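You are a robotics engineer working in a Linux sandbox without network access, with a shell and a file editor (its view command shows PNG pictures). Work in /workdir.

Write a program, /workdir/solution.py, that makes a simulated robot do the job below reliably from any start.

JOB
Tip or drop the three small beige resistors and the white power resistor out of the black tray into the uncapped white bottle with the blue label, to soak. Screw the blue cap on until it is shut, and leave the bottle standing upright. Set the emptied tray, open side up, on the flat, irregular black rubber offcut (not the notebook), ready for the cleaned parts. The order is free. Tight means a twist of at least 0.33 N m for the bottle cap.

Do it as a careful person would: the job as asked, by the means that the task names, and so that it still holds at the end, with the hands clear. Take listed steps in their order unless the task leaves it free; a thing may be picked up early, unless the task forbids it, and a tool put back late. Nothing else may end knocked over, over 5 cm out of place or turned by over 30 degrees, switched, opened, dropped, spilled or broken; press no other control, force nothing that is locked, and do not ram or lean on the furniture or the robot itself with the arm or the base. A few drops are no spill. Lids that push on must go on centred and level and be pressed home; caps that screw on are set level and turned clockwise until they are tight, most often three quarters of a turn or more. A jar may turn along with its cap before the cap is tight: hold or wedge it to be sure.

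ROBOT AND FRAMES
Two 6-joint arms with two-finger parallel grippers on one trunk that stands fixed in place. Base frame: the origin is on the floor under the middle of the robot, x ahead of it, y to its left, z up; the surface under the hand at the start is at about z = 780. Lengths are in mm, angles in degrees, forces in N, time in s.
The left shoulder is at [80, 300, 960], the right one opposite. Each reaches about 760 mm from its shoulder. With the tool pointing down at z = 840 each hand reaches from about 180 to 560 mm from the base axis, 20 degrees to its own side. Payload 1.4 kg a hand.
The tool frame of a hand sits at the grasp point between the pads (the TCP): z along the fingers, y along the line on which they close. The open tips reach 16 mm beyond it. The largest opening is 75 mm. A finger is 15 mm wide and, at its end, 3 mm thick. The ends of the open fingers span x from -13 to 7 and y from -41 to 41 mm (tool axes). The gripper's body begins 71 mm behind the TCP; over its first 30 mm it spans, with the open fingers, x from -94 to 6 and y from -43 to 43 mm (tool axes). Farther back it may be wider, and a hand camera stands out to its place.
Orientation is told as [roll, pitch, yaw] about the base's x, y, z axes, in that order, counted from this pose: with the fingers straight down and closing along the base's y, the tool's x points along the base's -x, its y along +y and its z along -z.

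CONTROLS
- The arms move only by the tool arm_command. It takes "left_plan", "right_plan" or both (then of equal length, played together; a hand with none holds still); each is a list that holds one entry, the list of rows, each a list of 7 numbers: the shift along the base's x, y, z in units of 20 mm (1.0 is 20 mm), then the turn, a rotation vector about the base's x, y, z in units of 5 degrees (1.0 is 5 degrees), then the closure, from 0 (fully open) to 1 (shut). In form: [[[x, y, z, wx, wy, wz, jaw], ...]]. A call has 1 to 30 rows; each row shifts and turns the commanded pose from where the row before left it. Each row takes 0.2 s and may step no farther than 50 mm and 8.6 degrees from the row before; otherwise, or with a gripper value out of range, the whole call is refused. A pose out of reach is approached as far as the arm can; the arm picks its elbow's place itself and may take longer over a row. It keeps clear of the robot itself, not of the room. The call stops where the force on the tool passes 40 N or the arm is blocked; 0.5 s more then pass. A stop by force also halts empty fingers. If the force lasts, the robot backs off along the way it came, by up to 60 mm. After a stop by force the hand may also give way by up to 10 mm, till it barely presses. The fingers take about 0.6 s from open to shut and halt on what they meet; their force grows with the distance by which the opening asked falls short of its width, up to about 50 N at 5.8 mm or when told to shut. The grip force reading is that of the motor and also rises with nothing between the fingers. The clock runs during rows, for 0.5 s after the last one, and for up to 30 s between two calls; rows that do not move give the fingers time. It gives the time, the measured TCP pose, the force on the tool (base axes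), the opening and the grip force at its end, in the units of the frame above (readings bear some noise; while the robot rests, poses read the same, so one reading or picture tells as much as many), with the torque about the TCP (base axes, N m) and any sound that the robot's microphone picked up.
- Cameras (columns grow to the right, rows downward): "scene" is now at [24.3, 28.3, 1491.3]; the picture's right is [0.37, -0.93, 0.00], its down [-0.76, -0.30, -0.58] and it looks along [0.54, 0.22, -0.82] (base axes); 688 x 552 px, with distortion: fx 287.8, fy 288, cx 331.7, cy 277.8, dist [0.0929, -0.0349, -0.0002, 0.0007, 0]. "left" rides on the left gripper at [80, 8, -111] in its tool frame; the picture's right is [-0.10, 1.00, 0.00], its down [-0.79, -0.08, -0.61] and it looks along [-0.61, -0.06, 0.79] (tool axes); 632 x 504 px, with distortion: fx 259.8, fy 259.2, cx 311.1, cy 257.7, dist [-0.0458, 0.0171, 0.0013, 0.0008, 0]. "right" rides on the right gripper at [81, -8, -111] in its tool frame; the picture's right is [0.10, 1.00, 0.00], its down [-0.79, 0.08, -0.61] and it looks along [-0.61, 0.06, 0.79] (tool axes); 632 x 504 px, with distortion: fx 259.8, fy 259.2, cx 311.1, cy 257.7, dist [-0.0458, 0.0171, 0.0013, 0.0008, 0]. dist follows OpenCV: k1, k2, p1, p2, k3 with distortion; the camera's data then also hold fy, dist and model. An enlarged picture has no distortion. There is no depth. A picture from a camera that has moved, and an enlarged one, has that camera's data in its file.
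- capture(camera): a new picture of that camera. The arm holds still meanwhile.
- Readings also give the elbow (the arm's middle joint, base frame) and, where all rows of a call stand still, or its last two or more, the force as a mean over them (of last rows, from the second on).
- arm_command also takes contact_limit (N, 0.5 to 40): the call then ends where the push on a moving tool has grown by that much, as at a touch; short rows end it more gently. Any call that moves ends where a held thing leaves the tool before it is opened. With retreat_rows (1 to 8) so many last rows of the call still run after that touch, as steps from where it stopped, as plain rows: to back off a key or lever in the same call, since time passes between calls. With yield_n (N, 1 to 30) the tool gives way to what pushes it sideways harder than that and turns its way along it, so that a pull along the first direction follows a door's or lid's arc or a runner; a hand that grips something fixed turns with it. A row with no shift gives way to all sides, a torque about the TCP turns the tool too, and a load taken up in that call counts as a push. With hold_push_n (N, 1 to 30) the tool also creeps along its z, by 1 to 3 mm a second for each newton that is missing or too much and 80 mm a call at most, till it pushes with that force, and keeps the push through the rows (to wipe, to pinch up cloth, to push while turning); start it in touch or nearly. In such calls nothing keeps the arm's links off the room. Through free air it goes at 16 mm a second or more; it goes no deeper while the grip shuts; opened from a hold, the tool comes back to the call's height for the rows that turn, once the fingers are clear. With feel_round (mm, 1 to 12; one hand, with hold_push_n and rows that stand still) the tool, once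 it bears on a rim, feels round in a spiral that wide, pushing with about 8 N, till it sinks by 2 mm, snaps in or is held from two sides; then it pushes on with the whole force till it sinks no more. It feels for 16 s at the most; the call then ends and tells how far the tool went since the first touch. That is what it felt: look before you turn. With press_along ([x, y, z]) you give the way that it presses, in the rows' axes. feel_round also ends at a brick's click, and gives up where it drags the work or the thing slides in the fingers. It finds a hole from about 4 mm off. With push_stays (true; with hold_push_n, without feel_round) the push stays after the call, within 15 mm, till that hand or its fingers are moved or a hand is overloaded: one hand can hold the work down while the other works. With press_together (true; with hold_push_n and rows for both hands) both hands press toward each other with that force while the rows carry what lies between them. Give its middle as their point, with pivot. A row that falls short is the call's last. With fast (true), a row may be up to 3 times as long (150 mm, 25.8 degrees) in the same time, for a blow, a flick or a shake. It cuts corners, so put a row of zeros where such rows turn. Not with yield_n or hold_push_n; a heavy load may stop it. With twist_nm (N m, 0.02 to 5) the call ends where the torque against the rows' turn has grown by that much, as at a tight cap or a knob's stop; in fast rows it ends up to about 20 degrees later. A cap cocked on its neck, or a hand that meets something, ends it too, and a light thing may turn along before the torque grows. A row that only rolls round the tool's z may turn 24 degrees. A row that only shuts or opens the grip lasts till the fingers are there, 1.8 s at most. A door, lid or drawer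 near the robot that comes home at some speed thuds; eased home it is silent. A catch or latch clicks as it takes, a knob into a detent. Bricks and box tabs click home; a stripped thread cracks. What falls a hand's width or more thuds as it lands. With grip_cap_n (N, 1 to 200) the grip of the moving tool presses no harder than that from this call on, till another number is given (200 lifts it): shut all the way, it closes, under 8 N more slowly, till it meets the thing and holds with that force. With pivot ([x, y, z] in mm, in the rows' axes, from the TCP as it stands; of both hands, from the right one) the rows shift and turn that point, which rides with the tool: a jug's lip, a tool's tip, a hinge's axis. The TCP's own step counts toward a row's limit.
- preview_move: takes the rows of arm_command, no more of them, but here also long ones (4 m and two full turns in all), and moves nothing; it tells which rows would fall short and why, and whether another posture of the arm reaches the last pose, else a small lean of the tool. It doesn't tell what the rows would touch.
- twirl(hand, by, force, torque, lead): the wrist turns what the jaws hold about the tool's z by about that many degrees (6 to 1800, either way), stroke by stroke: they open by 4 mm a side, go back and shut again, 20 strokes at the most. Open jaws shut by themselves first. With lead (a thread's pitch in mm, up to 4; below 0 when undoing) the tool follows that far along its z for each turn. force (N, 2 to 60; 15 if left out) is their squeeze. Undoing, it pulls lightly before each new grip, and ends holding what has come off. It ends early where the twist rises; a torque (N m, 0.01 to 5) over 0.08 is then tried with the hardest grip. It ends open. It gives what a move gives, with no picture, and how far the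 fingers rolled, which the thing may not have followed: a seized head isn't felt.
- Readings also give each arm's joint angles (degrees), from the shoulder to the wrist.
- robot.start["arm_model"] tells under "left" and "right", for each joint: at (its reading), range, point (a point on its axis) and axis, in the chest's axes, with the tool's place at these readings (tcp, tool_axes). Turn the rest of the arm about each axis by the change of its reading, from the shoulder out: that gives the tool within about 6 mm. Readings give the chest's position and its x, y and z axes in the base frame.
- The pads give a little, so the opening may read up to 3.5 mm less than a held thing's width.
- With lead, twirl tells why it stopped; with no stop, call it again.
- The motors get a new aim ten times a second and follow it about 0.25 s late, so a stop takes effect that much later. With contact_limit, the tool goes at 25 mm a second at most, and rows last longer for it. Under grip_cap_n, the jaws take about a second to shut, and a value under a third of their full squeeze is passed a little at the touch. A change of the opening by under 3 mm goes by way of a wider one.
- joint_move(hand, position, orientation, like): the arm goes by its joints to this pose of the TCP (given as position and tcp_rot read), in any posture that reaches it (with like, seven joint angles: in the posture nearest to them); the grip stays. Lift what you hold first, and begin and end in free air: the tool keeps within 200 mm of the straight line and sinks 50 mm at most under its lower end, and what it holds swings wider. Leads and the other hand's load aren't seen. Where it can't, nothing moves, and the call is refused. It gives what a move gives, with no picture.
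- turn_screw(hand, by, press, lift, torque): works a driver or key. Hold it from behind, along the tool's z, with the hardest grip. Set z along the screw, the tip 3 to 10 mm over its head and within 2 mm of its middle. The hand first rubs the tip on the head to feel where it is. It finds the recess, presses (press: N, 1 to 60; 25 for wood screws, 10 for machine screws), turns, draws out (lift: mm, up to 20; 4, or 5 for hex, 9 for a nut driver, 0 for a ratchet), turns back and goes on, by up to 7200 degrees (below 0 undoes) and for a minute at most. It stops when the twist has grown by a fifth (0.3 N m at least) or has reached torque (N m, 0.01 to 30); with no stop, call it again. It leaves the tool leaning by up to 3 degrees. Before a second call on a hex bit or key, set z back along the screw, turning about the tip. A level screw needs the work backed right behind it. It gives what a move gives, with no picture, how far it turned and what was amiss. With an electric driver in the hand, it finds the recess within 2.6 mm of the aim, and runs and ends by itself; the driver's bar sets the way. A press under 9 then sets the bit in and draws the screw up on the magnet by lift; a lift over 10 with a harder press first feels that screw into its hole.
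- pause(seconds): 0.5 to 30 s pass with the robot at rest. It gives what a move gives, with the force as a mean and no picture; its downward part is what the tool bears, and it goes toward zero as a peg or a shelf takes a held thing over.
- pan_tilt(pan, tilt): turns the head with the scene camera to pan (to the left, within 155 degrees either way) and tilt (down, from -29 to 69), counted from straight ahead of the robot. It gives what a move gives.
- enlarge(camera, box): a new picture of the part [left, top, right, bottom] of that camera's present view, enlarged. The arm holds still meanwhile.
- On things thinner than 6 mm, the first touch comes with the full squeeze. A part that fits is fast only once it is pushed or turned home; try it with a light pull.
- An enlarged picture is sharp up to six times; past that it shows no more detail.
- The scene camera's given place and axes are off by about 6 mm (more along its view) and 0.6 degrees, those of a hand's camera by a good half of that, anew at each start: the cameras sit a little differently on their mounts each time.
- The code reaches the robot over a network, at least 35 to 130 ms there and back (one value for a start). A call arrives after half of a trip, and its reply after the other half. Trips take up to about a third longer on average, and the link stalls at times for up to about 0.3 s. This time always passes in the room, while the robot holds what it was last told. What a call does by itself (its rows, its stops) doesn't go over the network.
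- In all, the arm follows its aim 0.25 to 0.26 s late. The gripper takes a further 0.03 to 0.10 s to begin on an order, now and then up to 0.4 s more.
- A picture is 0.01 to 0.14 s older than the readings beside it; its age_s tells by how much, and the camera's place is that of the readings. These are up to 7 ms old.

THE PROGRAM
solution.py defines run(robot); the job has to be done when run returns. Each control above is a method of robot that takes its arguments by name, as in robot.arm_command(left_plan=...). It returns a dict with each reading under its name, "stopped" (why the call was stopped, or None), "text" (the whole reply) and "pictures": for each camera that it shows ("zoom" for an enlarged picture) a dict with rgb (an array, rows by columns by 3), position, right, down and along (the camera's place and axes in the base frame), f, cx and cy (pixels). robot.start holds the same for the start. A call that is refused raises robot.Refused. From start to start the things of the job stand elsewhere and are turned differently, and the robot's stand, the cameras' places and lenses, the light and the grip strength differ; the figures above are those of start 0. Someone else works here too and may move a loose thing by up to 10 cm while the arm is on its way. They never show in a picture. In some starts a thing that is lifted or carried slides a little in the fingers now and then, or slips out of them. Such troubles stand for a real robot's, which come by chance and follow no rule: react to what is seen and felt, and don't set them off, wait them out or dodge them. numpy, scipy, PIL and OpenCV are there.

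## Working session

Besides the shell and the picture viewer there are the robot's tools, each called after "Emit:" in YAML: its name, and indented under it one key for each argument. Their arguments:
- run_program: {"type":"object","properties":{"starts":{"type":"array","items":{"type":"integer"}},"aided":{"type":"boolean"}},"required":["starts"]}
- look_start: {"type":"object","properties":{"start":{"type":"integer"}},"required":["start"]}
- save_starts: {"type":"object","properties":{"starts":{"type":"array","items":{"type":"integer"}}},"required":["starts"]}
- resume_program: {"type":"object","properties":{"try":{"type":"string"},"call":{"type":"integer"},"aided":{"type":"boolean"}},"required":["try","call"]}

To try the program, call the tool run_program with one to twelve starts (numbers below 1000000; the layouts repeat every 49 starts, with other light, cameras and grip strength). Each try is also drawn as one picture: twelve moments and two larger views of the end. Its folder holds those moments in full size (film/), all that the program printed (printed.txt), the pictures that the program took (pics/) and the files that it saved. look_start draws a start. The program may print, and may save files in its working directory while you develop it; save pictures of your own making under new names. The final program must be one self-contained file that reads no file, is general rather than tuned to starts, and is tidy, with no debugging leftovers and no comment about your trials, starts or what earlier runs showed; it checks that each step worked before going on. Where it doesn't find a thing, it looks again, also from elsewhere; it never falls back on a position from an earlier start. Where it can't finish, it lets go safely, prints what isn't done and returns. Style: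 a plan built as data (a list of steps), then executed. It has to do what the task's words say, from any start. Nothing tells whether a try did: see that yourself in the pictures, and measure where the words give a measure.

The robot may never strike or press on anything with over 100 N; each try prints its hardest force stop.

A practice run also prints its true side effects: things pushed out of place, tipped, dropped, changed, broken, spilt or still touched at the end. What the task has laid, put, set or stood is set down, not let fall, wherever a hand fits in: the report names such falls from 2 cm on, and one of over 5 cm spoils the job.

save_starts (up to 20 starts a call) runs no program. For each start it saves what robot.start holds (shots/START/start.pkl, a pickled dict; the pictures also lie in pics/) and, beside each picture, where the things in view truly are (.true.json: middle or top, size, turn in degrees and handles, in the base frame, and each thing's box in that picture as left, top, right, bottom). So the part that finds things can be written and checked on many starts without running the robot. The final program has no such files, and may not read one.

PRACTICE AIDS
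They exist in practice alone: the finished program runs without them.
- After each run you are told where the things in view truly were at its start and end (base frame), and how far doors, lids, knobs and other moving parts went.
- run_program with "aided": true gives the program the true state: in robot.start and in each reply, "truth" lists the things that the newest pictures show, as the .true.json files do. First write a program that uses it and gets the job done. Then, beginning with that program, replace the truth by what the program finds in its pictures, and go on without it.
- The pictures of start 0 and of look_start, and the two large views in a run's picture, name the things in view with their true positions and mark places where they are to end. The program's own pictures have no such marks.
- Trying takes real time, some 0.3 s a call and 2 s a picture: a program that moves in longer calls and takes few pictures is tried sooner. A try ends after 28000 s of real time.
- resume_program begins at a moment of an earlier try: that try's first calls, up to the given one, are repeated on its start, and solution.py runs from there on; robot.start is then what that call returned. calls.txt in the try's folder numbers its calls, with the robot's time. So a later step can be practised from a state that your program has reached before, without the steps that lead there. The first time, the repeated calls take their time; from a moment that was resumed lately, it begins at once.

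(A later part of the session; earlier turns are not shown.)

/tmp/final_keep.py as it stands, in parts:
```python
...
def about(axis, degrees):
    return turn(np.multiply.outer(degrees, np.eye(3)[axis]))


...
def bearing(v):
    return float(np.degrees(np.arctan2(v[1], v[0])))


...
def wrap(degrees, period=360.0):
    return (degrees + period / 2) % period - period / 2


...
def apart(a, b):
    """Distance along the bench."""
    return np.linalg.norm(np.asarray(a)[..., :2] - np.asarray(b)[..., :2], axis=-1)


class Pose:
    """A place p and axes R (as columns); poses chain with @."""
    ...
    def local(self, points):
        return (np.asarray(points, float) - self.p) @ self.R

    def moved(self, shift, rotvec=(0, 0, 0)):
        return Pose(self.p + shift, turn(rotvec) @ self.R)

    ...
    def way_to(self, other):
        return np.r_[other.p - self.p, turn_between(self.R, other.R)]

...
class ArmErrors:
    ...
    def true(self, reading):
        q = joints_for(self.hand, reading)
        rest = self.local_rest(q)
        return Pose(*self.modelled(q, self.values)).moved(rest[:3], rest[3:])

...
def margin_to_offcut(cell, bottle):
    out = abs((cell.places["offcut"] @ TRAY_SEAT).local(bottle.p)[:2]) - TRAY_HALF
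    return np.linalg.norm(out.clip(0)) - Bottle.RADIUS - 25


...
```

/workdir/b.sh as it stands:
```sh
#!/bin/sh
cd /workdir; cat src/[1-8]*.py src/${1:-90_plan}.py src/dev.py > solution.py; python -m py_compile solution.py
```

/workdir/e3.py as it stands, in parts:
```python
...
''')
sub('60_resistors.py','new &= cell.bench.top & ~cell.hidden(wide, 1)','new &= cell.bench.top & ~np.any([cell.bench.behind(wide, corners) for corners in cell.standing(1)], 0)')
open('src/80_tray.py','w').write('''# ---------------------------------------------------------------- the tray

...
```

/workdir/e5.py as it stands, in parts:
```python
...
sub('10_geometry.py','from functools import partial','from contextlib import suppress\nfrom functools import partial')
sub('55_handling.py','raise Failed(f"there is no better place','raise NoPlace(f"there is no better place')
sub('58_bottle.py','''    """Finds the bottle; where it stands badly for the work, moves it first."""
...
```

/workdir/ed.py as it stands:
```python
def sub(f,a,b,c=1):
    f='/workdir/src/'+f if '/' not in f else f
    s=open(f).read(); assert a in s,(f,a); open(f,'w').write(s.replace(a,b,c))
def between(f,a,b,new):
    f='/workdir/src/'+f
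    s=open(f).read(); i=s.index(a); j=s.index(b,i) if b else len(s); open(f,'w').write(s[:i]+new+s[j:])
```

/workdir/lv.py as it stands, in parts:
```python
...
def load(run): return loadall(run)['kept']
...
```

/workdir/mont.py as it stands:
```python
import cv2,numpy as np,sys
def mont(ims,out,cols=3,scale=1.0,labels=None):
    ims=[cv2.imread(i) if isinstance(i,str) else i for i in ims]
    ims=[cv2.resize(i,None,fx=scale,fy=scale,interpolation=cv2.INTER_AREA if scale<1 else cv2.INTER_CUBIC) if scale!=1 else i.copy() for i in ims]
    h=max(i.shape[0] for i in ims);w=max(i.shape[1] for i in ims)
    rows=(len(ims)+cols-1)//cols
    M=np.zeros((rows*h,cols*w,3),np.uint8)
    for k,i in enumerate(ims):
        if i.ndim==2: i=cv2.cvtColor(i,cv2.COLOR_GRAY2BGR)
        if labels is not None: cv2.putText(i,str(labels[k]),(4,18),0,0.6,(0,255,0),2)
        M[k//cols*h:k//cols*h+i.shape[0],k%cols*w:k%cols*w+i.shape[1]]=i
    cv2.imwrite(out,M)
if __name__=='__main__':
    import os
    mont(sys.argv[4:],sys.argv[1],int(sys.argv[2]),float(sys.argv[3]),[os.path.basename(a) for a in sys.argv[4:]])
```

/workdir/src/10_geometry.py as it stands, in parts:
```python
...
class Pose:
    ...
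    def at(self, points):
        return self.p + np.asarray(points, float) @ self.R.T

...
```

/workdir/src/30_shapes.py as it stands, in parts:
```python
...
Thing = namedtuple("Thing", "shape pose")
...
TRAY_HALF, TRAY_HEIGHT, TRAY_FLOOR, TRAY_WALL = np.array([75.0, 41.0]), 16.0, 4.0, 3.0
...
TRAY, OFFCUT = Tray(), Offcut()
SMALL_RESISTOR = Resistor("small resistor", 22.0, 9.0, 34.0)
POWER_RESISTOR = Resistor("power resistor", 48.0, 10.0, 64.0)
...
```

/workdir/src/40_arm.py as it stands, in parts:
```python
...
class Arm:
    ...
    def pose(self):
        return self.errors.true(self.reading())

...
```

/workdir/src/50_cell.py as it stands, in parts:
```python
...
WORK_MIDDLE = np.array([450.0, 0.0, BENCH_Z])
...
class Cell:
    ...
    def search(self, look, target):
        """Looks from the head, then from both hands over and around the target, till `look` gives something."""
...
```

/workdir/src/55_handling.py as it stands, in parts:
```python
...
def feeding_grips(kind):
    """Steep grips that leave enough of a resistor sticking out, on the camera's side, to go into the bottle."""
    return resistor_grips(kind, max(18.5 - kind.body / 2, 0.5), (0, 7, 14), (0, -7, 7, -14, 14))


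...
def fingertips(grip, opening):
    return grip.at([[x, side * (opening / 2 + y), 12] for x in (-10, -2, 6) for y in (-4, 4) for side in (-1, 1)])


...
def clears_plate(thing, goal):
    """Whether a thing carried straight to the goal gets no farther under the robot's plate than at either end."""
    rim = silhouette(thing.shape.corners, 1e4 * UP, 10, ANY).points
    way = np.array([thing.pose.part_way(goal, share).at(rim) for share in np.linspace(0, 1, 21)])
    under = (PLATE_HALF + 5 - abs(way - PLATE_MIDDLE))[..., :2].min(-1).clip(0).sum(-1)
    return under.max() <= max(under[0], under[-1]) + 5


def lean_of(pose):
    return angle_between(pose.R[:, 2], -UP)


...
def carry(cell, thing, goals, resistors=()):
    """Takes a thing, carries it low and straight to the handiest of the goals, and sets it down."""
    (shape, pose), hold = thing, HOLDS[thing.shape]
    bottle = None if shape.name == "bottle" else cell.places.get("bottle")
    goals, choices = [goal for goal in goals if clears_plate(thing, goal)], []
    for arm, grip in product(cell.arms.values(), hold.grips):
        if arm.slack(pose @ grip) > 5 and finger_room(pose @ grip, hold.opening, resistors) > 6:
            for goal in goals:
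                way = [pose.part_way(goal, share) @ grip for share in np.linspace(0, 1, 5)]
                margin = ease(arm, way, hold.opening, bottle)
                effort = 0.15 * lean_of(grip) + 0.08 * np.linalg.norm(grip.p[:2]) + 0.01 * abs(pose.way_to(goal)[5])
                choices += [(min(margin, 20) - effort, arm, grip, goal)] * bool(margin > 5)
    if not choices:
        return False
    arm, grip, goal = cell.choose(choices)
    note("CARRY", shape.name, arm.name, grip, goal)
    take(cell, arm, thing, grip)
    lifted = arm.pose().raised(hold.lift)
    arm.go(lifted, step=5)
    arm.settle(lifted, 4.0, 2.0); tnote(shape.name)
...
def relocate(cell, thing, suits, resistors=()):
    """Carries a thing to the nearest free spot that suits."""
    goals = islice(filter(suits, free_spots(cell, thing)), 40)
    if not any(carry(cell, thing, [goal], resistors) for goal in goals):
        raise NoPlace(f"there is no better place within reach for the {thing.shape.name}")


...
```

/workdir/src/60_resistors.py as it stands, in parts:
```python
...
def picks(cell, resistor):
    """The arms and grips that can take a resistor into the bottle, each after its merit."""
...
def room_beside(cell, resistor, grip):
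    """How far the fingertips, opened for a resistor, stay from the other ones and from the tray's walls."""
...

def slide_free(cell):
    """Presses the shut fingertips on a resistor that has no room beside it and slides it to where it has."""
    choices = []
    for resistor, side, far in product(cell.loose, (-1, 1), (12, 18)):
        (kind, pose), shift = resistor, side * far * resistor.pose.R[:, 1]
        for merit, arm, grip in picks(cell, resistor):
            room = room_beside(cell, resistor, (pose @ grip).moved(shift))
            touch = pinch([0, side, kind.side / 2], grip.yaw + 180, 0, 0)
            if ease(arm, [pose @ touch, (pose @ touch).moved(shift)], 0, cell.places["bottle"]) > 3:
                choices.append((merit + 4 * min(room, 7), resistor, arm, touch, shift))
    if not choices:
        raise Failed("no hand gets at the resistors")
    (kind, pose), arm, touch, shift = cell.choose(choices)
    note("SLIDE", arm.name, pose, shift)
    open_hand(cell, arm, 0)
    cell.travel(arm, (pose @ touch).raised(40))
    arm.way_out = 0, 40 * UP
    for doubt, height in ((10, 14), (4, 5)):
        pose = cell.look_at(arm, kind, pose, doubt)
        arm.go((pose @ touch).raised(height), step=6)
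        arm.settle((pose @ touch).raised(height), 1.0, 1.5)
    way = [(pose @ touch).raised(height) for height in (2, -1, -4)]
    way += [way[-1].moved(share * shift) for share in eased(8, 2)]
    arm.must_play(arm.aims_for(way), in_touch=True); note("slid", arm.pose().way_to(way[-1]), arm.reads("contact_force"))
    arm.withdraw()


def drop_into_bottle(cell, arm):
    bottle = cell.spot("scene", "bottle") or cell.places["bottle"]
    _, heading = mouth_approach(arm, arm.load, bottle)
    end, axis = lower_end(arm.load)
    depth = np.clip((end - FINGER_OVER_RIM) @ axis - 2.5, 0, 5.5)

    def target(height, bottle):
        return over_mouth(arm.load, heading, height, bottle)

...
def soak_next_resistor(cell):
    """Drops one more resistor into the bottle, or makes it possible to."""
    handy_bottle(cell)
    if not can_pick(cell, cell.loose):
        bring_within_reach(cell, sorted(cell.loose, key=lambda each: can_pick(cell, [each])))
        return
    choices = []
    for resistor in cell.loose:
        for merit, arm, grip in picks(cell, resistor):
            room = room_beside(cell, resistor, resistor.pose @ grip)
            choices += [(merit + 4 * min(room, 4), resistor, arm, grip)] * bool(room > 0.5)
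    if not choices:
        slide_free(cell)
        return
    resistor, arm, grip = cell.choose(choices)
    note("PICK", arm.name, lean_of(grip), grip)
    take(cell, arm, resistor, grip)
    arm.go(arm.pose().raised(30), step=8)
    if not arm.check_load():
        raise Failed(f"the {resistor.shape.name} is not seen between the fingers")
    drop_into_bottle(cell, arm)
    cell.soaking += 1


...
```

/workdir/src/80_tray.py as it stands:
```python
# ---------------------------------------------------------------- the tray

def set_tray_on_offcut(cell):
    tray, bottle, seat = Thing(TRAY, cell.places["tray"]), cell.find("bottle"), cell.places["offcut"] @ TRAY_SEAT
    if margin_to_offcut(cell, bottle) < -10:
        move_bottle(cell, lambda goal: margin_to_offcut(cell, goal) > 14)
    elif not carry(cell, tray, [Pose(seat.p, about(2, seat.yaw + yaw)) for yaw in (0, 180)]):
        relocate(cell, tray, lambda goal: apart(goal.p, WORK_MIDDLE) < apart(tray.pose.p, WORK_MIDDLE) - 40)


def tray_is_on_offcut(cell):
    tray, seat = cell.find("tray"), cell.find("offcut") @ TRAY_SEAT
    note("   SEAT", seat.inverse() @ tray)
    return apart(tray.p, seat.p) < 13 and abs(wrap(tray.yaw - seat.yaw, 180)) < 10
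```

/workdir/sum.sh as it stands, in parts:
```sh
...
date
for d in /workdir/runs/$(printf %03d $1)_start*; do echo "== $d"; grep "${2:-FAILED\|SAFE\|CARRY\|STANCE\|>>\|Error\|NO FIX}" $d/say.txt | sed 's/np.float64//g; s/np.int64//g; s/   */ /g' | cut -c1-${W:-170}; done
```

Emit:
run_program:
  starts: [0,4,5,7,8,10]
  aided: true

```text
start 0: the program ran to its end; ended at 603 s after 416 calls; force stops 0; side effects: none; picture: runs/035_start0/film.png
truly, at the start (base frame, mm): small resistor middle [558.0, -128.0, 788.0], turned 69.0 degrees; alcohol bottle middle [513.0, 228.0, 852.0], turned -81.0 degrees; small resistor middle [535.0, -119.0, 788.0], turned 69.0 degrees; small resistor middle [488.0, -101.0, 788.0], turned 69.0 degrees; power resistor middle [511.0, -110.0, 789.0], turned 69.0 degrees; screw tray middle [516.0, -112.0, 788.0], turned 69.0 degrees; antistatic rubber offcut middle [455.0, 73.0, 781.0], turned -90.0 degrees; bottle cap middle [520.0, 160.0, 787.0], turned -90.0 degrees; empty antistatic bag middle [500.0, 59.0, 784.0], turned -52.0 degrees; marker pen middle [695.0, 205.0, 789.0], turned 28.0 degrees; nine volt battery middle [710.0, -135.0, 804.0], turned -102.0 degrees; notebook middle [770.0, 395.0, 786.0], turned -77.0 degrees; glass fuse middle [680.0, -600.0, 783.0], turned -20.0 degrees; pliers middle [773.0, 113.0, 788.0], turned 18.0 degrees
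truly, at the end (base frame, mm): alcohol bottle middle [455.0, 252.0, 852.0], turned -81.0 degrees; screw tray middle [519.0, -120.0, 788.0], turned 71.0 degrees; antistatic rubber offcut middle [455.0, 73.0, 781.0], turned -90.0 degrees
Trying to tilt: the right hand was stopped: it fell short.
While drawing back: the right arm does not reach [451. -87. 850.].
While drawing back: the right arm does not reach [451. -87. 850.].
While drawing back: the right arm does not reach [451. -87. 850.].
Trying to drop the resistors into the bottle: the tray is not to be seen.
Done. Both hands felt a twist of at least 0.00 N m on the cap.

start 4: the program ran to its end; ended at 236 s after 218 calls; force stops 0; side effects: none; picture: runs/035_start4/film.png
truly, at the start (base frame, mm): small resistor middle [507.0, -113.0, 788.0], turned -144.0 degrees; alcohol bottle middle [431.0, 299.0, 852.0], turned 26.0 degrees; small resistor middle [522.0, -133.0, 788.0], turned -144.0 degrees; small resistor middle [552.0, -173.0, 788.0], turned -144.0 degrees; power resistor middle [537.0, -153.0, 789.0], turned -144.0 degrees; screw tray middle [534.0, -149.0, 788.0], turned -144.0 degrees; antistatic rubber offcut middle [455.0, 91.0, 781.0], turned -90.0 degrees; bottle cap middle [520.0, 260.0, 787.0], turned -90.0 degrees; empty antistatic bag middle [500.0, 77.0, 784.0], turned -52.0 degrees; blackened fuse middle [670.0, -400.0, 783.0], turned 10.0 degrees; marker pen middle [695.0, 223.0, 789.0], turned 28.0 degrees; nine volt battery middle [710.0, -117.0, 804.0], turned -102.0 degrees; notebook middle [770.0, 413.0, 786.0], turned -77.0 degrees; circuit board middle [770.0, -440.0, 787.0], turned -96.0 degrees; pliers middle [773.0, 131.0, 788.0], turned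 18.0 degrees; black test probe middle [530.0, -694.0, 790.0], turned -87.0 degrees
truly, at the end (base frame, mm): small resistor middle [570.0, -165.0, 788.0], turned -119.0 degrees; alcohol bottle middle [409.0, 287.0, 852.0], turned 26.0 degrees; small resistor middle [575.0, -175.0, 788.0], turned -122.0 degrees; small resistor middle [587.0, -199.0, 788.0], turned -145.0 degrees; power resistor middle [574.0, -195.0, 789.0], turned -122.0 degrees; screw tray middle [535.0, -153.0, 788.0], turned -145.0 degrees; antistatic rubber offcut middle [455.0, 91.0, 781.0], turned -90.0 degrees
TILT 1
Trying to drop the resistors into the bottle: no hand gets at the resistors.
Trying to drop the resistors into the bottle: no hand gets at the resistors.
Trying to drop the resistors into the bottle: no hand gets at the resistors.
Trying to drop the resistors into the bottle: no hand gets at the resistors.
Trying to drop the resistors into the bottle: no hand gets at the resistors.
Trying to drop the resistors into the bottle: no hand gets at the resistors.
Trying to drop the resistors into the bottle: no hand gets at the resistors.
Trying to drop the resistors into the bottle: no hand gets at the resistors.
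Trying to drop the resistors into the bottle: no hand gets at the resistors.
Trying to drop the resistors into the bottle: no hand gets at the resistors.
Trying to drop the resistors into the bottle: no hand gets at the resistors.
Trying to drop the resistors into the bottle: no hand gets at the resistors.
Trying to drop the resistors into the bottle: no hand gets at the resistors.
Trying to drop the resistors into the bottle: no hand gets at the resistors.
Trying to drop the resistors into the bottle: no hand gets at the resistors.
Trying to drop the resistors into the bottle: no hand gets at the resistors.
Trying to drop the resistors into the bottle: no hand gets at the resistors.
Trying to drop the resistors into the bottle: no hand gets at the resistors.
Not done: drop the resistors into the bottle; only 0 of the 4 resistors were seen to go into the bottle.

start 5: the program ran to its end; ended at 422 s after 308 calls; force stops 0; side effects: none; picture: runs/035_start5/film.png
truly, at the start (base frame, mm): small resistor middle [547.0, -151.0, 788.0], turned 114.0 degrees; alcohol bottle middle [470.0, 182.0, 852.0], turned 115.0 degrees; small resistor middle [524.0, -162.0, 788.0], turned 114.0 degrees; small resistor middle [479.0, -182.0, 788.0], turned 114.0 degrees; power resistor middle [501.0, -172.0, 789.0], turned 114.0 degrees; screw tray middle [506.0, -170.0, 788.0], turned 114.0 degrees; antistatic rubber offcut middle [462.0, -12.0, 781.0], turned -90.0 degrees; bottle cap middle [570.0, 210.0, 787.0], turned -90.0 degrees; empty antistatic bag middle [507.0, -26.0, 784.0], turned -52.0 degrees; nine volt battery middle [717.0, -220.0, 804.0], turned -102.0 degrees; marker pen middle [702.0, 120.0, 789.0], turned 28.0 degrees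; notebook middle [777.0, 310.0, 786.0], turned -77.0 degrees; cross screwdriver middle [787.0, -90.0, 795.0], turned -28.0 degrees
truly, at the end (base frame, mm): small resistor middle [467.0, 193.0, 788.0], turned -31.0 degrees; alcohol bottle middle [470.0, 182.0, 852.0], turned 115.0 degrees; small resistor middle [489.0, 188.0, 794.0], turned -70.0 degrees; small resistor middle [476.0, 179.0, 788.0], turned -11.0 degrees; power resistor middle [461.0, 173.0, 822.0], turned -124.0 degrees; screw tray middle [515.0, -166.0, 788.0], turned 115.0 degrees; antistatic rubber offcut middle [462.0, -12.0, 781.0], turned -90.0 degrees
Trying to tilt: the right hand was stopped: stopped in row 12 (right hand): the held thing left the tool; the commanded pose is now the measured one.
While drawing back: the right hand was stopped: it fell short.
While drawing back: the right hand was stopped: it fell short.
While drawing back: the right hand was stopped: it fell short.
Done. Both hands felt a twist of at least 0.00 N m on the cap.

start 7: the program ran to its end; ended at 562 s after 402 calls; force stops 0; side effects: none; picture: runs/035_start7/film.png
truly, at the start (base frame, mm): small resistor middle [523.0, -216.0, 788.0], turned -30.0 degrees; alcohol bottle middle [516.0, 175.0, 852.0], turned -17.0 degrees; small resistor middle [536.0, -194.0, 788.0], turned -30.0 degrees; small resistor middle [561.0, -151.0, 788.0], turned -30.0 degrees; power resistor middle [548.0, -173.0, 789.0], turned -30.0 degrees; screw tray middle [546.0, -177.0, 788.0], turned -30.0 degrees; antistatic rubber offcut middle [413.0, 38.0, 781.0], turned -90.0 degrees; bottle cap middle [520.0, 260.0, 787.0], turned -90.0 degrees; empty antistatic bag middle [458.0,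 24.0, 784.0], turned -52.0 degrees; marker pen middle [653.0, 170.0, 789.0], turned 28.0 degrees; nine volt battery middle [668.0, -170.0, 804.0], turned -102.0 degrees; notebook middle [728.0, 360.0, 786.0], turned -77.0 degrees; circuit board middle [770.0, -440.0, 787.0], turned -96.0 degrees; pliers middle [731.0, 78.0, 788.0], turned 18.0 degrees; cross screwdriver middle [738.0, -40.0, 795.0], turned -28.0 degrees
truly, at the end (base frame, mm): small resistor middle [473.0, 166.0, 788.0], turned 11.0 degrees; alcohol bottle middle [466.0, 161.0, 852.0], turned -16.0 degrees; small resistor middle [451.0, 156.0, 797.0], turned -165.0 degrees; small resistor middle [483.0, 171.0, 809.0], turned -58.0 degrees; power resistor middle [465.0, 161.0, 810.0], turned -134.0 degrees; screw tray middle [546.0, -165.0, 788.0], turned -30.0 degrees; antistatic rubber offcut middle [413.0, 38.0, 781.0], turned -90.0 degrees
Trying to tilt: the right hand was stopped: it fell short.
While drawing back: the right arm does not reach [ 518. -233.  868.].
While drawing back: the right arm does not reach [ 518. -233.  868.].
While drawing back: the right arm does not reach [ 518. -233.  868.].
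Trying to drop the resistors into the bottle: the tray is not to be seen.
Trying to drop the resistors into the bottle: the left hand was stopped: stopped in row 1 (left hand): the held thing left the tool; the commanded pose is now the measured one.
Done. Both hands felt a twist of at least 0.00 N m on the cap.

start 8: the program ran to its end; ended at 454 s after 315 calls; force stops 0; side effects: none; picture: runs/035_start8/film.png
truly, at the start (base frame, mm): small resistor middle [404.0, -38.0, 788.0], turned -66.0 degrees; alcohol bottle middle [430.0, 293.0, 852.0], turned -56.0 degrees; small resistor middle [427.0, -28.0, 788.0], turned -66.0 degrees; small resistor middle [472.0, -8.0, 788.0], turned -66.0 degrees; power resistor middle [450.0, -18.0, 789.0], turned -66.0 degrees; screw tray middle [445.0, -20.0, 788.0], turned -66.0 degrees; antistatic rubber offcut middle [455.0, 143.0, 781.0], turned -90.0 degrees; bottle cap middle [520.0, 260.0, 787.0], turned -90.0 degrees; empty antistatic bag middle [500.0, 129.0, 784.0], turned -52.0 degrees; marker pen middle [695.0, 275.0, 789.0], turned 28.0 degrees; nine volt battery middle [710.0, -65.0, 804.0], turned -102.0 degrees; pliers middle [773.0, 183.0, 788.0], turned 18.0 degrees; circuit board middle [770.0, -440.0, 787.0], turned -96.0 degrees; notebook middle [770.0, 465.0, 786.0], turned -77.0 degrees; cross screwdriver middle [780.0, 65.0, 795.0], turned -28.0 degrees
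truly, at the end (base frame, mm): small resistor middle [417.0, 293.0, 798.0], turned -34.0 degrees; alcohol bottle middle [408.0, 280.0, 852.0], turned -55.0 degrees; small resistor middle [423.0, 292.0, 790.0], turned -50.0 degrees; small resistor middle [412.0, 287.0, 805.0], turned -35.0 degrees; power resistor middle [404.0, 275.0, 808.0], turned 61.0 degrees; screw tray middle [445.0, -15.0, 788.0], turned -66.0 degrees; antistatic rubber offcut middle [455.0, 143.0, 781.0], turned -90.0 degrees
TILT 2
Done. Both hands felt a twist of at least 0.00 N m on the cap.

start 10: the program ran to its end; ended at 775 s after 570 calls; force stops 0; side effects: none; picture: runs/035_start10/film.png
truly, at the start (base frame, mm): alcohol bottle middle [513.0, -100.0, 852.0], turned -2.0 degrees; small resistor middle [223.0, -392.0, 788.0], turned -82.0 degrees; small resistor middle [272.0, -385.0, 788.0], turned -82.0 degrees; power resistor middle [247.0, -389.0, 789.0], turned -82.0 degrees; screw tray middle [243.0, -390.0, 788.0], turned -82.0 degrees; antistatic rubber offcut middle [350.0, -222.0, 781.0], turned -135.0 degrees; empty antistatic bag middle [372.0, -265.0, 784.0], turned -97.0 degrees; bottle cap middle [481.0, -184.0, 787.0], turned -135.0 degrees; marker pen middle [613.0, -299.0, 789.0], turned -17.0 degrees; cross screwdriver middle [525.0, -508.0, 795.0], turned -73.0 degrees; nine volt battery middle [383.0, -550.0, 804.0], turned -147.0 degrees; notebook middle [800.0, -218.0, 786.0], turned -122.0 degrees; insulating tape middle [574.0, -670.0, 789.0], turned -135.0 degrees
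truly, at the end (base frame, mm): small resistor middle [277.0, -381.0, 788.0], turned -82.0 degrees; alcohol bottle middle [455.0, -74.0, 852.0], turned -2.0 degrees; small resistor middle [303.0, -381.0, 788.0], turned -64.0 degrees; small resistor middle [448.0, -68.0, 788.0], turned -46.0 degrees; power resistor middle [455.0, -76.0, 803.0], turned -165.0 degrees; screw tray middle [341.0, -361.0, 788.0], turned -81.0 degrees; antistatic rubber offcut middle [350.0, -221.0, 781.0], turned -134.0 degrees; circuit board middle [163.0, -856.0, 787.0], turned -141.0 degrees
truly, parts that move: spray button slides from 0 (shut) to 6 (open) mm: -0 at the start, -0 to -0 on the way, -0 at the end
TILT 1
Not done: drop the resistors into the bottle; only 2 of the 4 resistors were seen to go into the bottle.
```

```bash
cd /workdir && for s in 0 4 5 7 8 10; do echo == $s; grep "SLIDE\|slid \|LOOSE\|gripped\|CARRY" runs/035_start$s/say.txt | sed 's/array//g; s/z\[.*\]>//' | cut -c1-150 | uniq -f1 | head -32; done
```

```text
== 0
[86] gripped tray 2.1 49.6 [-0.2  0.1  0.4 -0.1 -0.2  0. ]
[177] LOOSE [([ 510.2, -110.6,  788.9]), ([ 528.7, -133.4,  788.3]), ([ 482.5, -116.5,  788.4]), ([ 552. , -142. ,  788.3])] 0
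[180] CARRY bottle left <[ -4.6  -1.2 146.3] x[-0.93, -0.25, -0.26] 
[195] gripped bottle 25.8 39.6 [ 0.5  1.   1.3  0.3 -0.2 -0.1]
[227] gripped small resistor 8.0 37.3 [ 0.6  0.4 -0.2 -0.1  0.3  0.2]
[252] LOOSE [([ 509.9, -114.1,  789.1]), ([ 529. , -136.4,  788.5]), ([ 552.7, -144.2,  788.5])] 1
[271] gripped power resistor 9.0 34.9 [-0.4 -0.7 -0.3 -0.1  0.3 -0.3]
[298] LOOSE [([ 552.4, -144.8,  788.7]), ([ 528.6, -137.2,  788.7])] 2
[317] gripped small resistor 8.2 38.3 [0.5 0.9 1.2 0.3 0.2 0.4]
[349] LOOSE [([ 552.4, -146.4,  788.6])] 3
[368] gripped small resistor 8.2 38.2 [-0.1  0.2  1.1 -0.3  0.1  0.2]
[416] LOOSE [] 4
== 4
[88] gripped tray 2.0 50.7 [-0.9 -0.4  0.2 -0.1  0.2  0.1]
[98] LOOSE [([ 567.3, -197.4,  788.8]), ([ 580.7, -201.2,  788.3]), ([ 563.6, -167. ,  788.4]), ([ 569.3, -177.6,  788.4])] 0
[101] CARRY bottle left <[ -4.8   0.  146.3] x[-0.97, 0.0, -0.26] 
[114] gripped bottle 25.6 41.0 [ 2.4 -0.3  2.9  0.2 -0.7 -0.1]
[133] LOOSE [([ 567.3, -197.4,  788.8]), ([ 580.7, -201.2,  788.3]), ([ 563.6, -166.9,  788.4]), ([ 569.3, -177.6,  788.4])] 0
[138] LOOSE [([ 567.3, -197.4,  788.8]), ([ 580.7, -201.2,  788.3]), ([ 563.6, -166.9,  788.4]), ([ 569.3, -177.7,  788.4])] 0
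[143] LOOSE [([ 567.3, -197.4,  788.8]), ([ 580.7, -201.2,  788.3]), ([ 563.6, -166.9,  788.4]), ([ 569.3, -177.6,  788.4])] 0
[153] LOOSE [([ 567.3, -197.4,  788.8]), ([ 580.7, -201.2,  788.3]), ([ 563.7, -167. ,  788.4]), ([ 569.3, -177.6,  788.4])] 0
[158] LOOSE [([ 567.3, -197.4,  788.8]), ([ 580.7, -201.2,  788.3]), ([ 563.6, -167. ,  788.4]), ([ 569.3, -177.6,  788.4])] 0
[163] LOOSE [([ 567.3, -197.4,  788.8]), ([ 580.7, -201.2,  788.3]), ([ 563.6, -166.9,  788.4]), ([ 569.3, -177.6,  788.4])] 0
[168] LOOSE [([ 567.3, -197.4,  788.9]), ([ 580.7, -201.2,  788.3]), ([ 563.6, -166.9,  788.4]), ([ 569.3, -177.6,  788.4])] 0
[173] LOOSE [([ 567.3, -197.4,  788.8]), ([ 580.7, -201.2,  788.3]), ([ 563.6, -167. ,  788.4]), ([ 569.3, -177.6,  788.4])] 0
[178] LOOSE [([ 567.3, -197.4,  788.8]), ([ 580.7, -201.2,  788.3]), ([ 563.6, -166.9,  788.4]), ([ 569.3, -177.6,  788.4])] 0
[183] LOOSE [([ 567.3, -197.4,  788.8]), ([ 580.7, -201.2,  788.3]), ([ 563.6, -167. ,  788.4]), ([ 569.3, -177.6,  788.4])] 0
[198] LOOSE [([ 567.3, -197.4,  788.8]), ([ 580.7, -201.2,  788.3]), ([ 563.6, -166.9,  788.4]), ([ 569.3, -177.6,  788.4])] 0
[218] LOOSE [([ 567.3, -197.4,  788.8]), ([ 580.7, -201.2,  788.3]), ([ 563.6, -167. ,  788.4]), ([ 569.3, -177.6,  788.4])] 0
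== 5
[96] gripped tray 2.0 51.0 [ 0.3 -0.4  0.2 -0.2  0.1  0.1]
[108] LOOSE [([ 507.3, -173.8,  789. ]), ([ 484.7, -184.2,  788.5]), ([ 531.3, -162.8,  788.5]), ([ 552.3, -152.9,  788.5])] 0
[129] gripped small resistor 8.2 36.0 [-0.2  0.6  1.  -0.3  0.6  0.1]
[155] LOOSE [([ 507.3, -173.9,  789. ]), ([ 531.3, -162.9,  788.5]), ([ 552.3, -153. ,  788.5])] 1
[174] gripped power resistor 9.1 35.3 [ 0.8  0.3  0.7  0.  -0.   0.1]
[199] LOOSE [([ 552.3, -152.9,  788.5]), ([ 531.3, -162.9,  788.5])] 2
[219] gripped small resistor 8.2 37.4 [-0.4  0.8  0.6 -0.2 -0.1 -0.2]
[247] LOOSE [([ 556.7, -151.2,  788.5])] 3
[266] gripped small resistor 8.2 37.5 [ 1.3 -0.2  0.7 -0.4 -0.4 -0.5]
[308] LOOSE [] 4
== 7
[84] gripped tray 1.9 53.2 [-0.1 -0.8 -0.2  0.   0.1 -0.1]
[168] LOOSE [([ 547.1, -169.4,  789. ]), ([ 548.1, -137.3,  788.5]), ([ 510.5, -201.5,  788.3]), ([ 522.2, -181.6,  788.4])] 0
[171] CARRY bottle left <[ -9.7   2.6 144.5] x[-0.68, 0.18, -0.71] 
[185] gripped bottle 25.4 36.7 [ 0.3 -0.  -0.4  0.2 -0.1 -0. ]
[201] LOOSE [([ 547.1, -169.4,  789. ]), ([ 548.1, -137.3,  788.5]), ([ 510.5, -201.5,  788.3]), ([ 522.2, -181.6,  788.4])] 0
[217] gripped small resistor 8.1 40.2 [-1.5 -0.2  0.3  0.   0.2  0.1]
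[243] LOOSE [([ 545.6, -169. ,  789. ]), ([ 547.1, -136.8,  788.5]), ([ 520.7, -180.8,  788.4])] 1
[261] gripped small resistor 8.1 37.4 [ 0.3  0.1  0.6 -0.3  0.   0.1]
[292] LOOSE [([ 547.3, -165.7,  789. ]), ([ 548.8, -133.6,  788.5])] 2
[311] gripped power resistor 9.2 35.7 [ 0.   0.4  0.2 -0.2  0.3 -0.3]
[337] LOOSE [([ 545.8, -132.2,  788.5])] 3
[356] gripped small resistor 8.1 37.9 [-0.3 -0.3  0.6 -0.3  0.1  0.4]
[402] LOOSE [] 4
== 8
[85] gripped tray 1.9 57.3 [ 0.1 -0.7  0.5 -0.1 -0.1  0.1]
[95] LOOSE [([432.4,  -0.3, 789. ]), ([449.4,  23.8, 788.6]), ([403.8,   3.2, 788.6]), ([380.9,  -7.2, 788.5])] 0
[98] CARRY bottle left <[ -4.8   0.  146.3] x[-0.97, 0.0, -0.26] 
[111] gripped bottle 25.7 34.5 [ 0.  -0.3  2.6 -0.3 -0.4  0. ]
[142] gripped power resistor 9.2 39.1 [-0.4  0.4  0.4 -0.1  0.3 -0.1]
[168] LOOSE [([403.9,   3.4, 788.6]), ([381. ,  -6.9, 788.6]), ([449.5,  24. , 788.6])] 1
[184] gripped small resistor 8.1 40.2 [ 0.1  0.   0.3 -0.2  0.1 -0. ]
[209] LOOSE [([380.9,  -6.9, 788.6]), ([449.4,  24.1, 788.6])] 2
[225] gripped small resistor 8.1 38.0 [ 0.2 -0.2  0.7 -0.2 -0.   0.1]
[251] LOOSE [([449.7,  24.4, 788.6])] 3
[269] gripped small resistor 8.1 38.0 [-0.6  0.3 -0.2 -0.2 -0.1  0. ]
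[315] LOOSE [] 4
== 10
[85] gripped tray 1.8 56.0 [ 0.4 -0.2 -0.4 -0.  -0.4 -0.3]
[94] LOOSE [([ 203. , -408.1,  788.8]), ([ 223.6, -418.3,  788.3]), ([ 199.2, -422.3,  788.3])] 0
[97] CARRY bottle right <[ -5.3  -5.3 146. ] x[-0.61, -0.61, -0.5] 
[117] gripped bottle 25.8 33.7 [-1.2 -0.8  0.3 -0.3  0.2  0.2]
[138] CARRY tray right <[ -2.5 -39.5  22. ] x[-1.0, 0.0, 0.0] 
[154] gripped tray 2.0 56.4 [ 1.2 -0.9  0.1 -0.1 -0.8 -0.2]
[168] LOOSE [([ 228.5, -420.2,  788.8]), ([ 249.5, -430.9,  788.3]), ([ 224.9, -434.7,  788.3]), ([ 213.3, -426.6,  788.3])] 0
[170] SLIDE right <[ 249.5 -430.9  788.3] x[-0.2, 0.98, 0.0]  [17.6  3.6 -0. ]
[181] slid [ 4.2 -2.1 -5.6 -0.4 -0.8 -0.4] [-4.7  1.8  5.8]
[187] LOOSE [([ 239.7, -414.6,  788.8]), ([ 261.2, -425. ,  788.3]), ([ 222.7, -421.5,  788.3]), ([ 236. , -429.1,  788.3])] 0
[189] SLIDE right <[ 261.2 -425.   788.3] x[-0.2, 0.98, 0.0]  [17.6  3.6 -0. ]
[203] slid [ 1.1 -1.2  0.9 -0.4 -0.2 -0.1] [-3.6  2.1  0.8]
[209] LOOSE [([ 238.8, -414.7,  788.8]), ([ 264.1, -423.3,  788.3]), ([ 235.1, -429.4,  788.3]), ([ 221.8, -421.5,  788.3])] 0
[211] SLIDE right <[ 264.1 -423.3  788.3] x[-0.2, 0.98, 0.0]  [17.6  3.6 -0. ]
[222] slid [-0.1  1.6 -0.5 -0.   0.2 -0. ] [-2.2  1.7  1. ]
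[228] LOOSE [([ 238.3, -414.9,  788.8]), ([ 262.4, -423.7,  788.3]), ([ 234.5, -429.5,  788.3]), ([ 221.2, -421.8,  788.3])] 0
[230] SLIDE right <[ 262.4 -423.7  788.3] x[-0.2, 0.98, 0.0]  [17.6  3.7 -0. ]
[242] slid [ 6.8 -0.6 -4.7 -0.2 -1.4 -0.7] [-4.5  0.6  4.7]
[248] LOOSE [([ 246.6, -411.4,  788.9]), ([ 271.3, -420. ,  788.4]), ([ 243.1, -426.2,  788.4]), ([ 229.6, -418.3,  788.4])] 0
[250] SLIDE right <[ 271.3 -420.   788.4] x[-0.21, 0.98, 0.0]  [17.6  3.7 -0. ]
[264] slid [ 8.2  0.3 -4.6  0.  -1.7 -0.2] [-4.2  0.6  6. ]
[270] LOOSE [([ 253. , -408.4,  788.9]), ([ 278.7, -416.1,  788.5]), ([ 235.9, -415.4,  788.4]), ([ 249.4, -423.1,  788.5])] 0
[272] SLIDE right <[ 278.7 -416.1  788.5] x[-0.2, 0.98, 0.0]  [17.6  3.7 -0. ]
[286] slid [ 9.  -1.2 -5.2 -0.4 -2.2 -0.3] [-4.7  0.9  4.3]
[292] LOOSE [([ 262., -405.,  789.]), ([ 288.7, -412.5,  788.6]), ([ 244.9, -412.1,  788.5]), ([ 258.5, -419.7,  788.5])] 0
[294] SLIDE right <[ 288.7 -412.5  788.6] x[-0.21, 0.98, 0.0]  [17.6  3.8 -0. ]
[306] slid [ 8.8  0.5 -5.2 -0.6 -1.4 -0.2] [-3.9 -0.6  5.4]
[312] LOOSE [([ 269.9, -401.5,  789. ]), ([ 297.6, -408.3,  788.5]), ([ 252.9, -408.7,  788.5]), ([ 266.5, -416.2,  788.5])] 0
[314] SLIDE right <[ 297.6 -408.3  788.5] x[-0.21, 0.98, 0.0]  [17.6  3.8 -0. ]
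[326] slid [ 6.2 -0.6 -5.  -0.5 -1.4 -0.1] [-4.1  1.   6.1]
[332] LOOSE [([ 280. , -397.7,  788.9]), ([ 308. , -404.1,  788.4]), ([ 263. , -404.8,  788.4]), ([ 276.7, -412.3,  788.4])] 0
[352] gripped small resistor 8.0 43.6 [ 0.7  0.1 -0.9 -0.3 -0.3  0.3]
```

```bash
cd /workdir && python - <<'E'
from lv import *
import re
num=r'\[\s*([-\d.]+)\s+([-\d.]+)\s+([-\d.]+)\s*\] x\[([-\d.]+), ([-\d.]+)'
n=0
for f in sorted(glob.glob('runs/0[12]*/say.txt')):
    tray=None; worst=99; n+=1; odd=set()
    for l in open(f):
        m=re.search(num,l)
        if not m: continue
        v=list(map(float,m.groups())); P=Pose(v[:3],about(2,bearing(v[3:])))
        if 'found tray' in l: tray=P
        elif '   resistor ' in l and tray:
            s=re.search(r'support=(?:np.float64\()?([\d.]+)',l)
            if not s or float(s.group(1))<.6: continue
            kind=POWER_RESISTOR if 'power' in l else SMALL_RESISTOR
            room=max(-(abs(tray.local(fingertips(P@g,kind.side+11))[:,:2])-TRAY_HALF+TRAY_WALL).max() for g in feeding_grips(kind)[::15])
            if room<7: odd.add((kind.name[0],*np.round(tray.local(P.p)[:2]/4).astype(int)*4,round(room/2)*2))
    if odd: print(f,[tuple(map(str,o)) for o in odd][:4], 'fails',sum('FAILED' in l for l in open(f)))
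print(n)
E
```

```text
runs/015_start37/say.txt [('s', '56', '12', '2'), ('s', '56', '16', '2'), ('s', '52', '12', '6'), ('s', '60', '16', '0')] fails 14
runs/018_start12/say.txt [('s', '268', '48', '-206'), ('s', '320', '128', '-260'), ('s', '248', '36', '-188'), ('s', '252', '32', '-192')] fails 11
runs/018_start35/say.txt [('s', '456', '16', '-394'), ('s', '256', '-16', '-190'), ('s', '184', '56', '-114'), ('s', '236', '-20', '-178')] fails 7
125
```

```bash
cd /workdir && python - <<'E'
from ed import *
between('60_resistors.py','def slide_free(','def drop_into_bottle','')
between('60_resistors.py','''    for resistor in cell.loose:
        for merit, arm, grip in picks''','    resistor, arm, grip = cell.choose','''    for resistor in cell.loose:
        for (merit, arm, centred), aside in product(picks(cell, resistor), (0, -3, 3)):
            grip = centred.moved([0, aside, 0])
            room = room_beside(cell, resistor, resistor.pose @ grip)
            choices.append((merit + 4 * min(room, 4) - 2 * abs(aside), resistor, arm, grip))
''')
sub('55_handling.py','''                effort = 0.15 * lean_of(grip) + 0.08 * np.linalg.norm(grip.p[:2]) + 0.01 * abs(pose.way_to(goal)[5])
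''','''                sag = (0.08 + 0.1 * len(resistors)) * np.linalg.norm(grip.p[:2])
                effort = 0.15 * lean_of(grip) + sag + 0.01 * abs(pose.way_to(goal)[5])
''')
sub('80_tray.py','''    elif not carry(cell, tray, [Pose(seat.p, about(2, seat.yaw + yaw)) for yaw in (0, 180)]):
        relocate(cell, tray, lambda goal: apart(goal.p, WORK_MIDDLE) < apart(tray.pose.p, WORK_MIDDLE) - 40)
''','''    elif not carry(cell, tray, seats):
        relocate(cell, tray, is_on_the_way)
''')
sub('80_tray.py','''    if margin_to_offcut(cell, bottle) < -10:''','''    seats = [Pose(seat.p, about(2, seat.yaw + yaw)) for yaw in (0, 180)]

    def is_on_the_way(stop):
        nearer = apart(stop.p, WORK_MIDDLE) < apart(tray.pose.p, WORK_MIDDLE) - 40
        return nearer and any(clears_plate(Thing(TRAY, stop), each) for each in seats)

    if margin_to_offcut(cell, bottle) < -10:''')
E
./b.sh; python - <<'E'
from lv import *
import json
for f in sorted(glob.glob('shots/*/pics/000_scene.true.json'), key=lambda f:int(f.split('/')[1])):
    T=json.load(open(f)); T=T if isinstance(T,list) else T.get('things',T)
    g=lambda n:[t for t in T if t['name']==n]
    t,o=g('screw tray'),g('antistatic rubber offcut')
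    if not(t and o): print(f,'missing'); continue
    t,o=t[0],o[0]
    P=Pose([*t['centre'][:2],780],about(2,t['yaw']+90))
    seat=Pose([*o['centre'][:2],783],about(2,o['yaw']+90)); seat=Pose(seat.at([-11,10,0]),seat.R)
    ok=[clears_plate(Thing(TRAY,P),Pose(seat.p,about(2,P.yaw+wrap(seat.yaw-P.yaw,180)+y))) for y in (0,180)]
    if not all(ok): print(f.split('/')[1],P.p,t['yaw'],seat.p,ok)
E
```

```text
20 [ 221. -523.  780.] -79.0 [ 299.29 -328.15  783.  ] [np.False_, np.True_]
shots/44/pics/000_scene.true.json missing
shots/93/pics/000_scene.true.json missing
```

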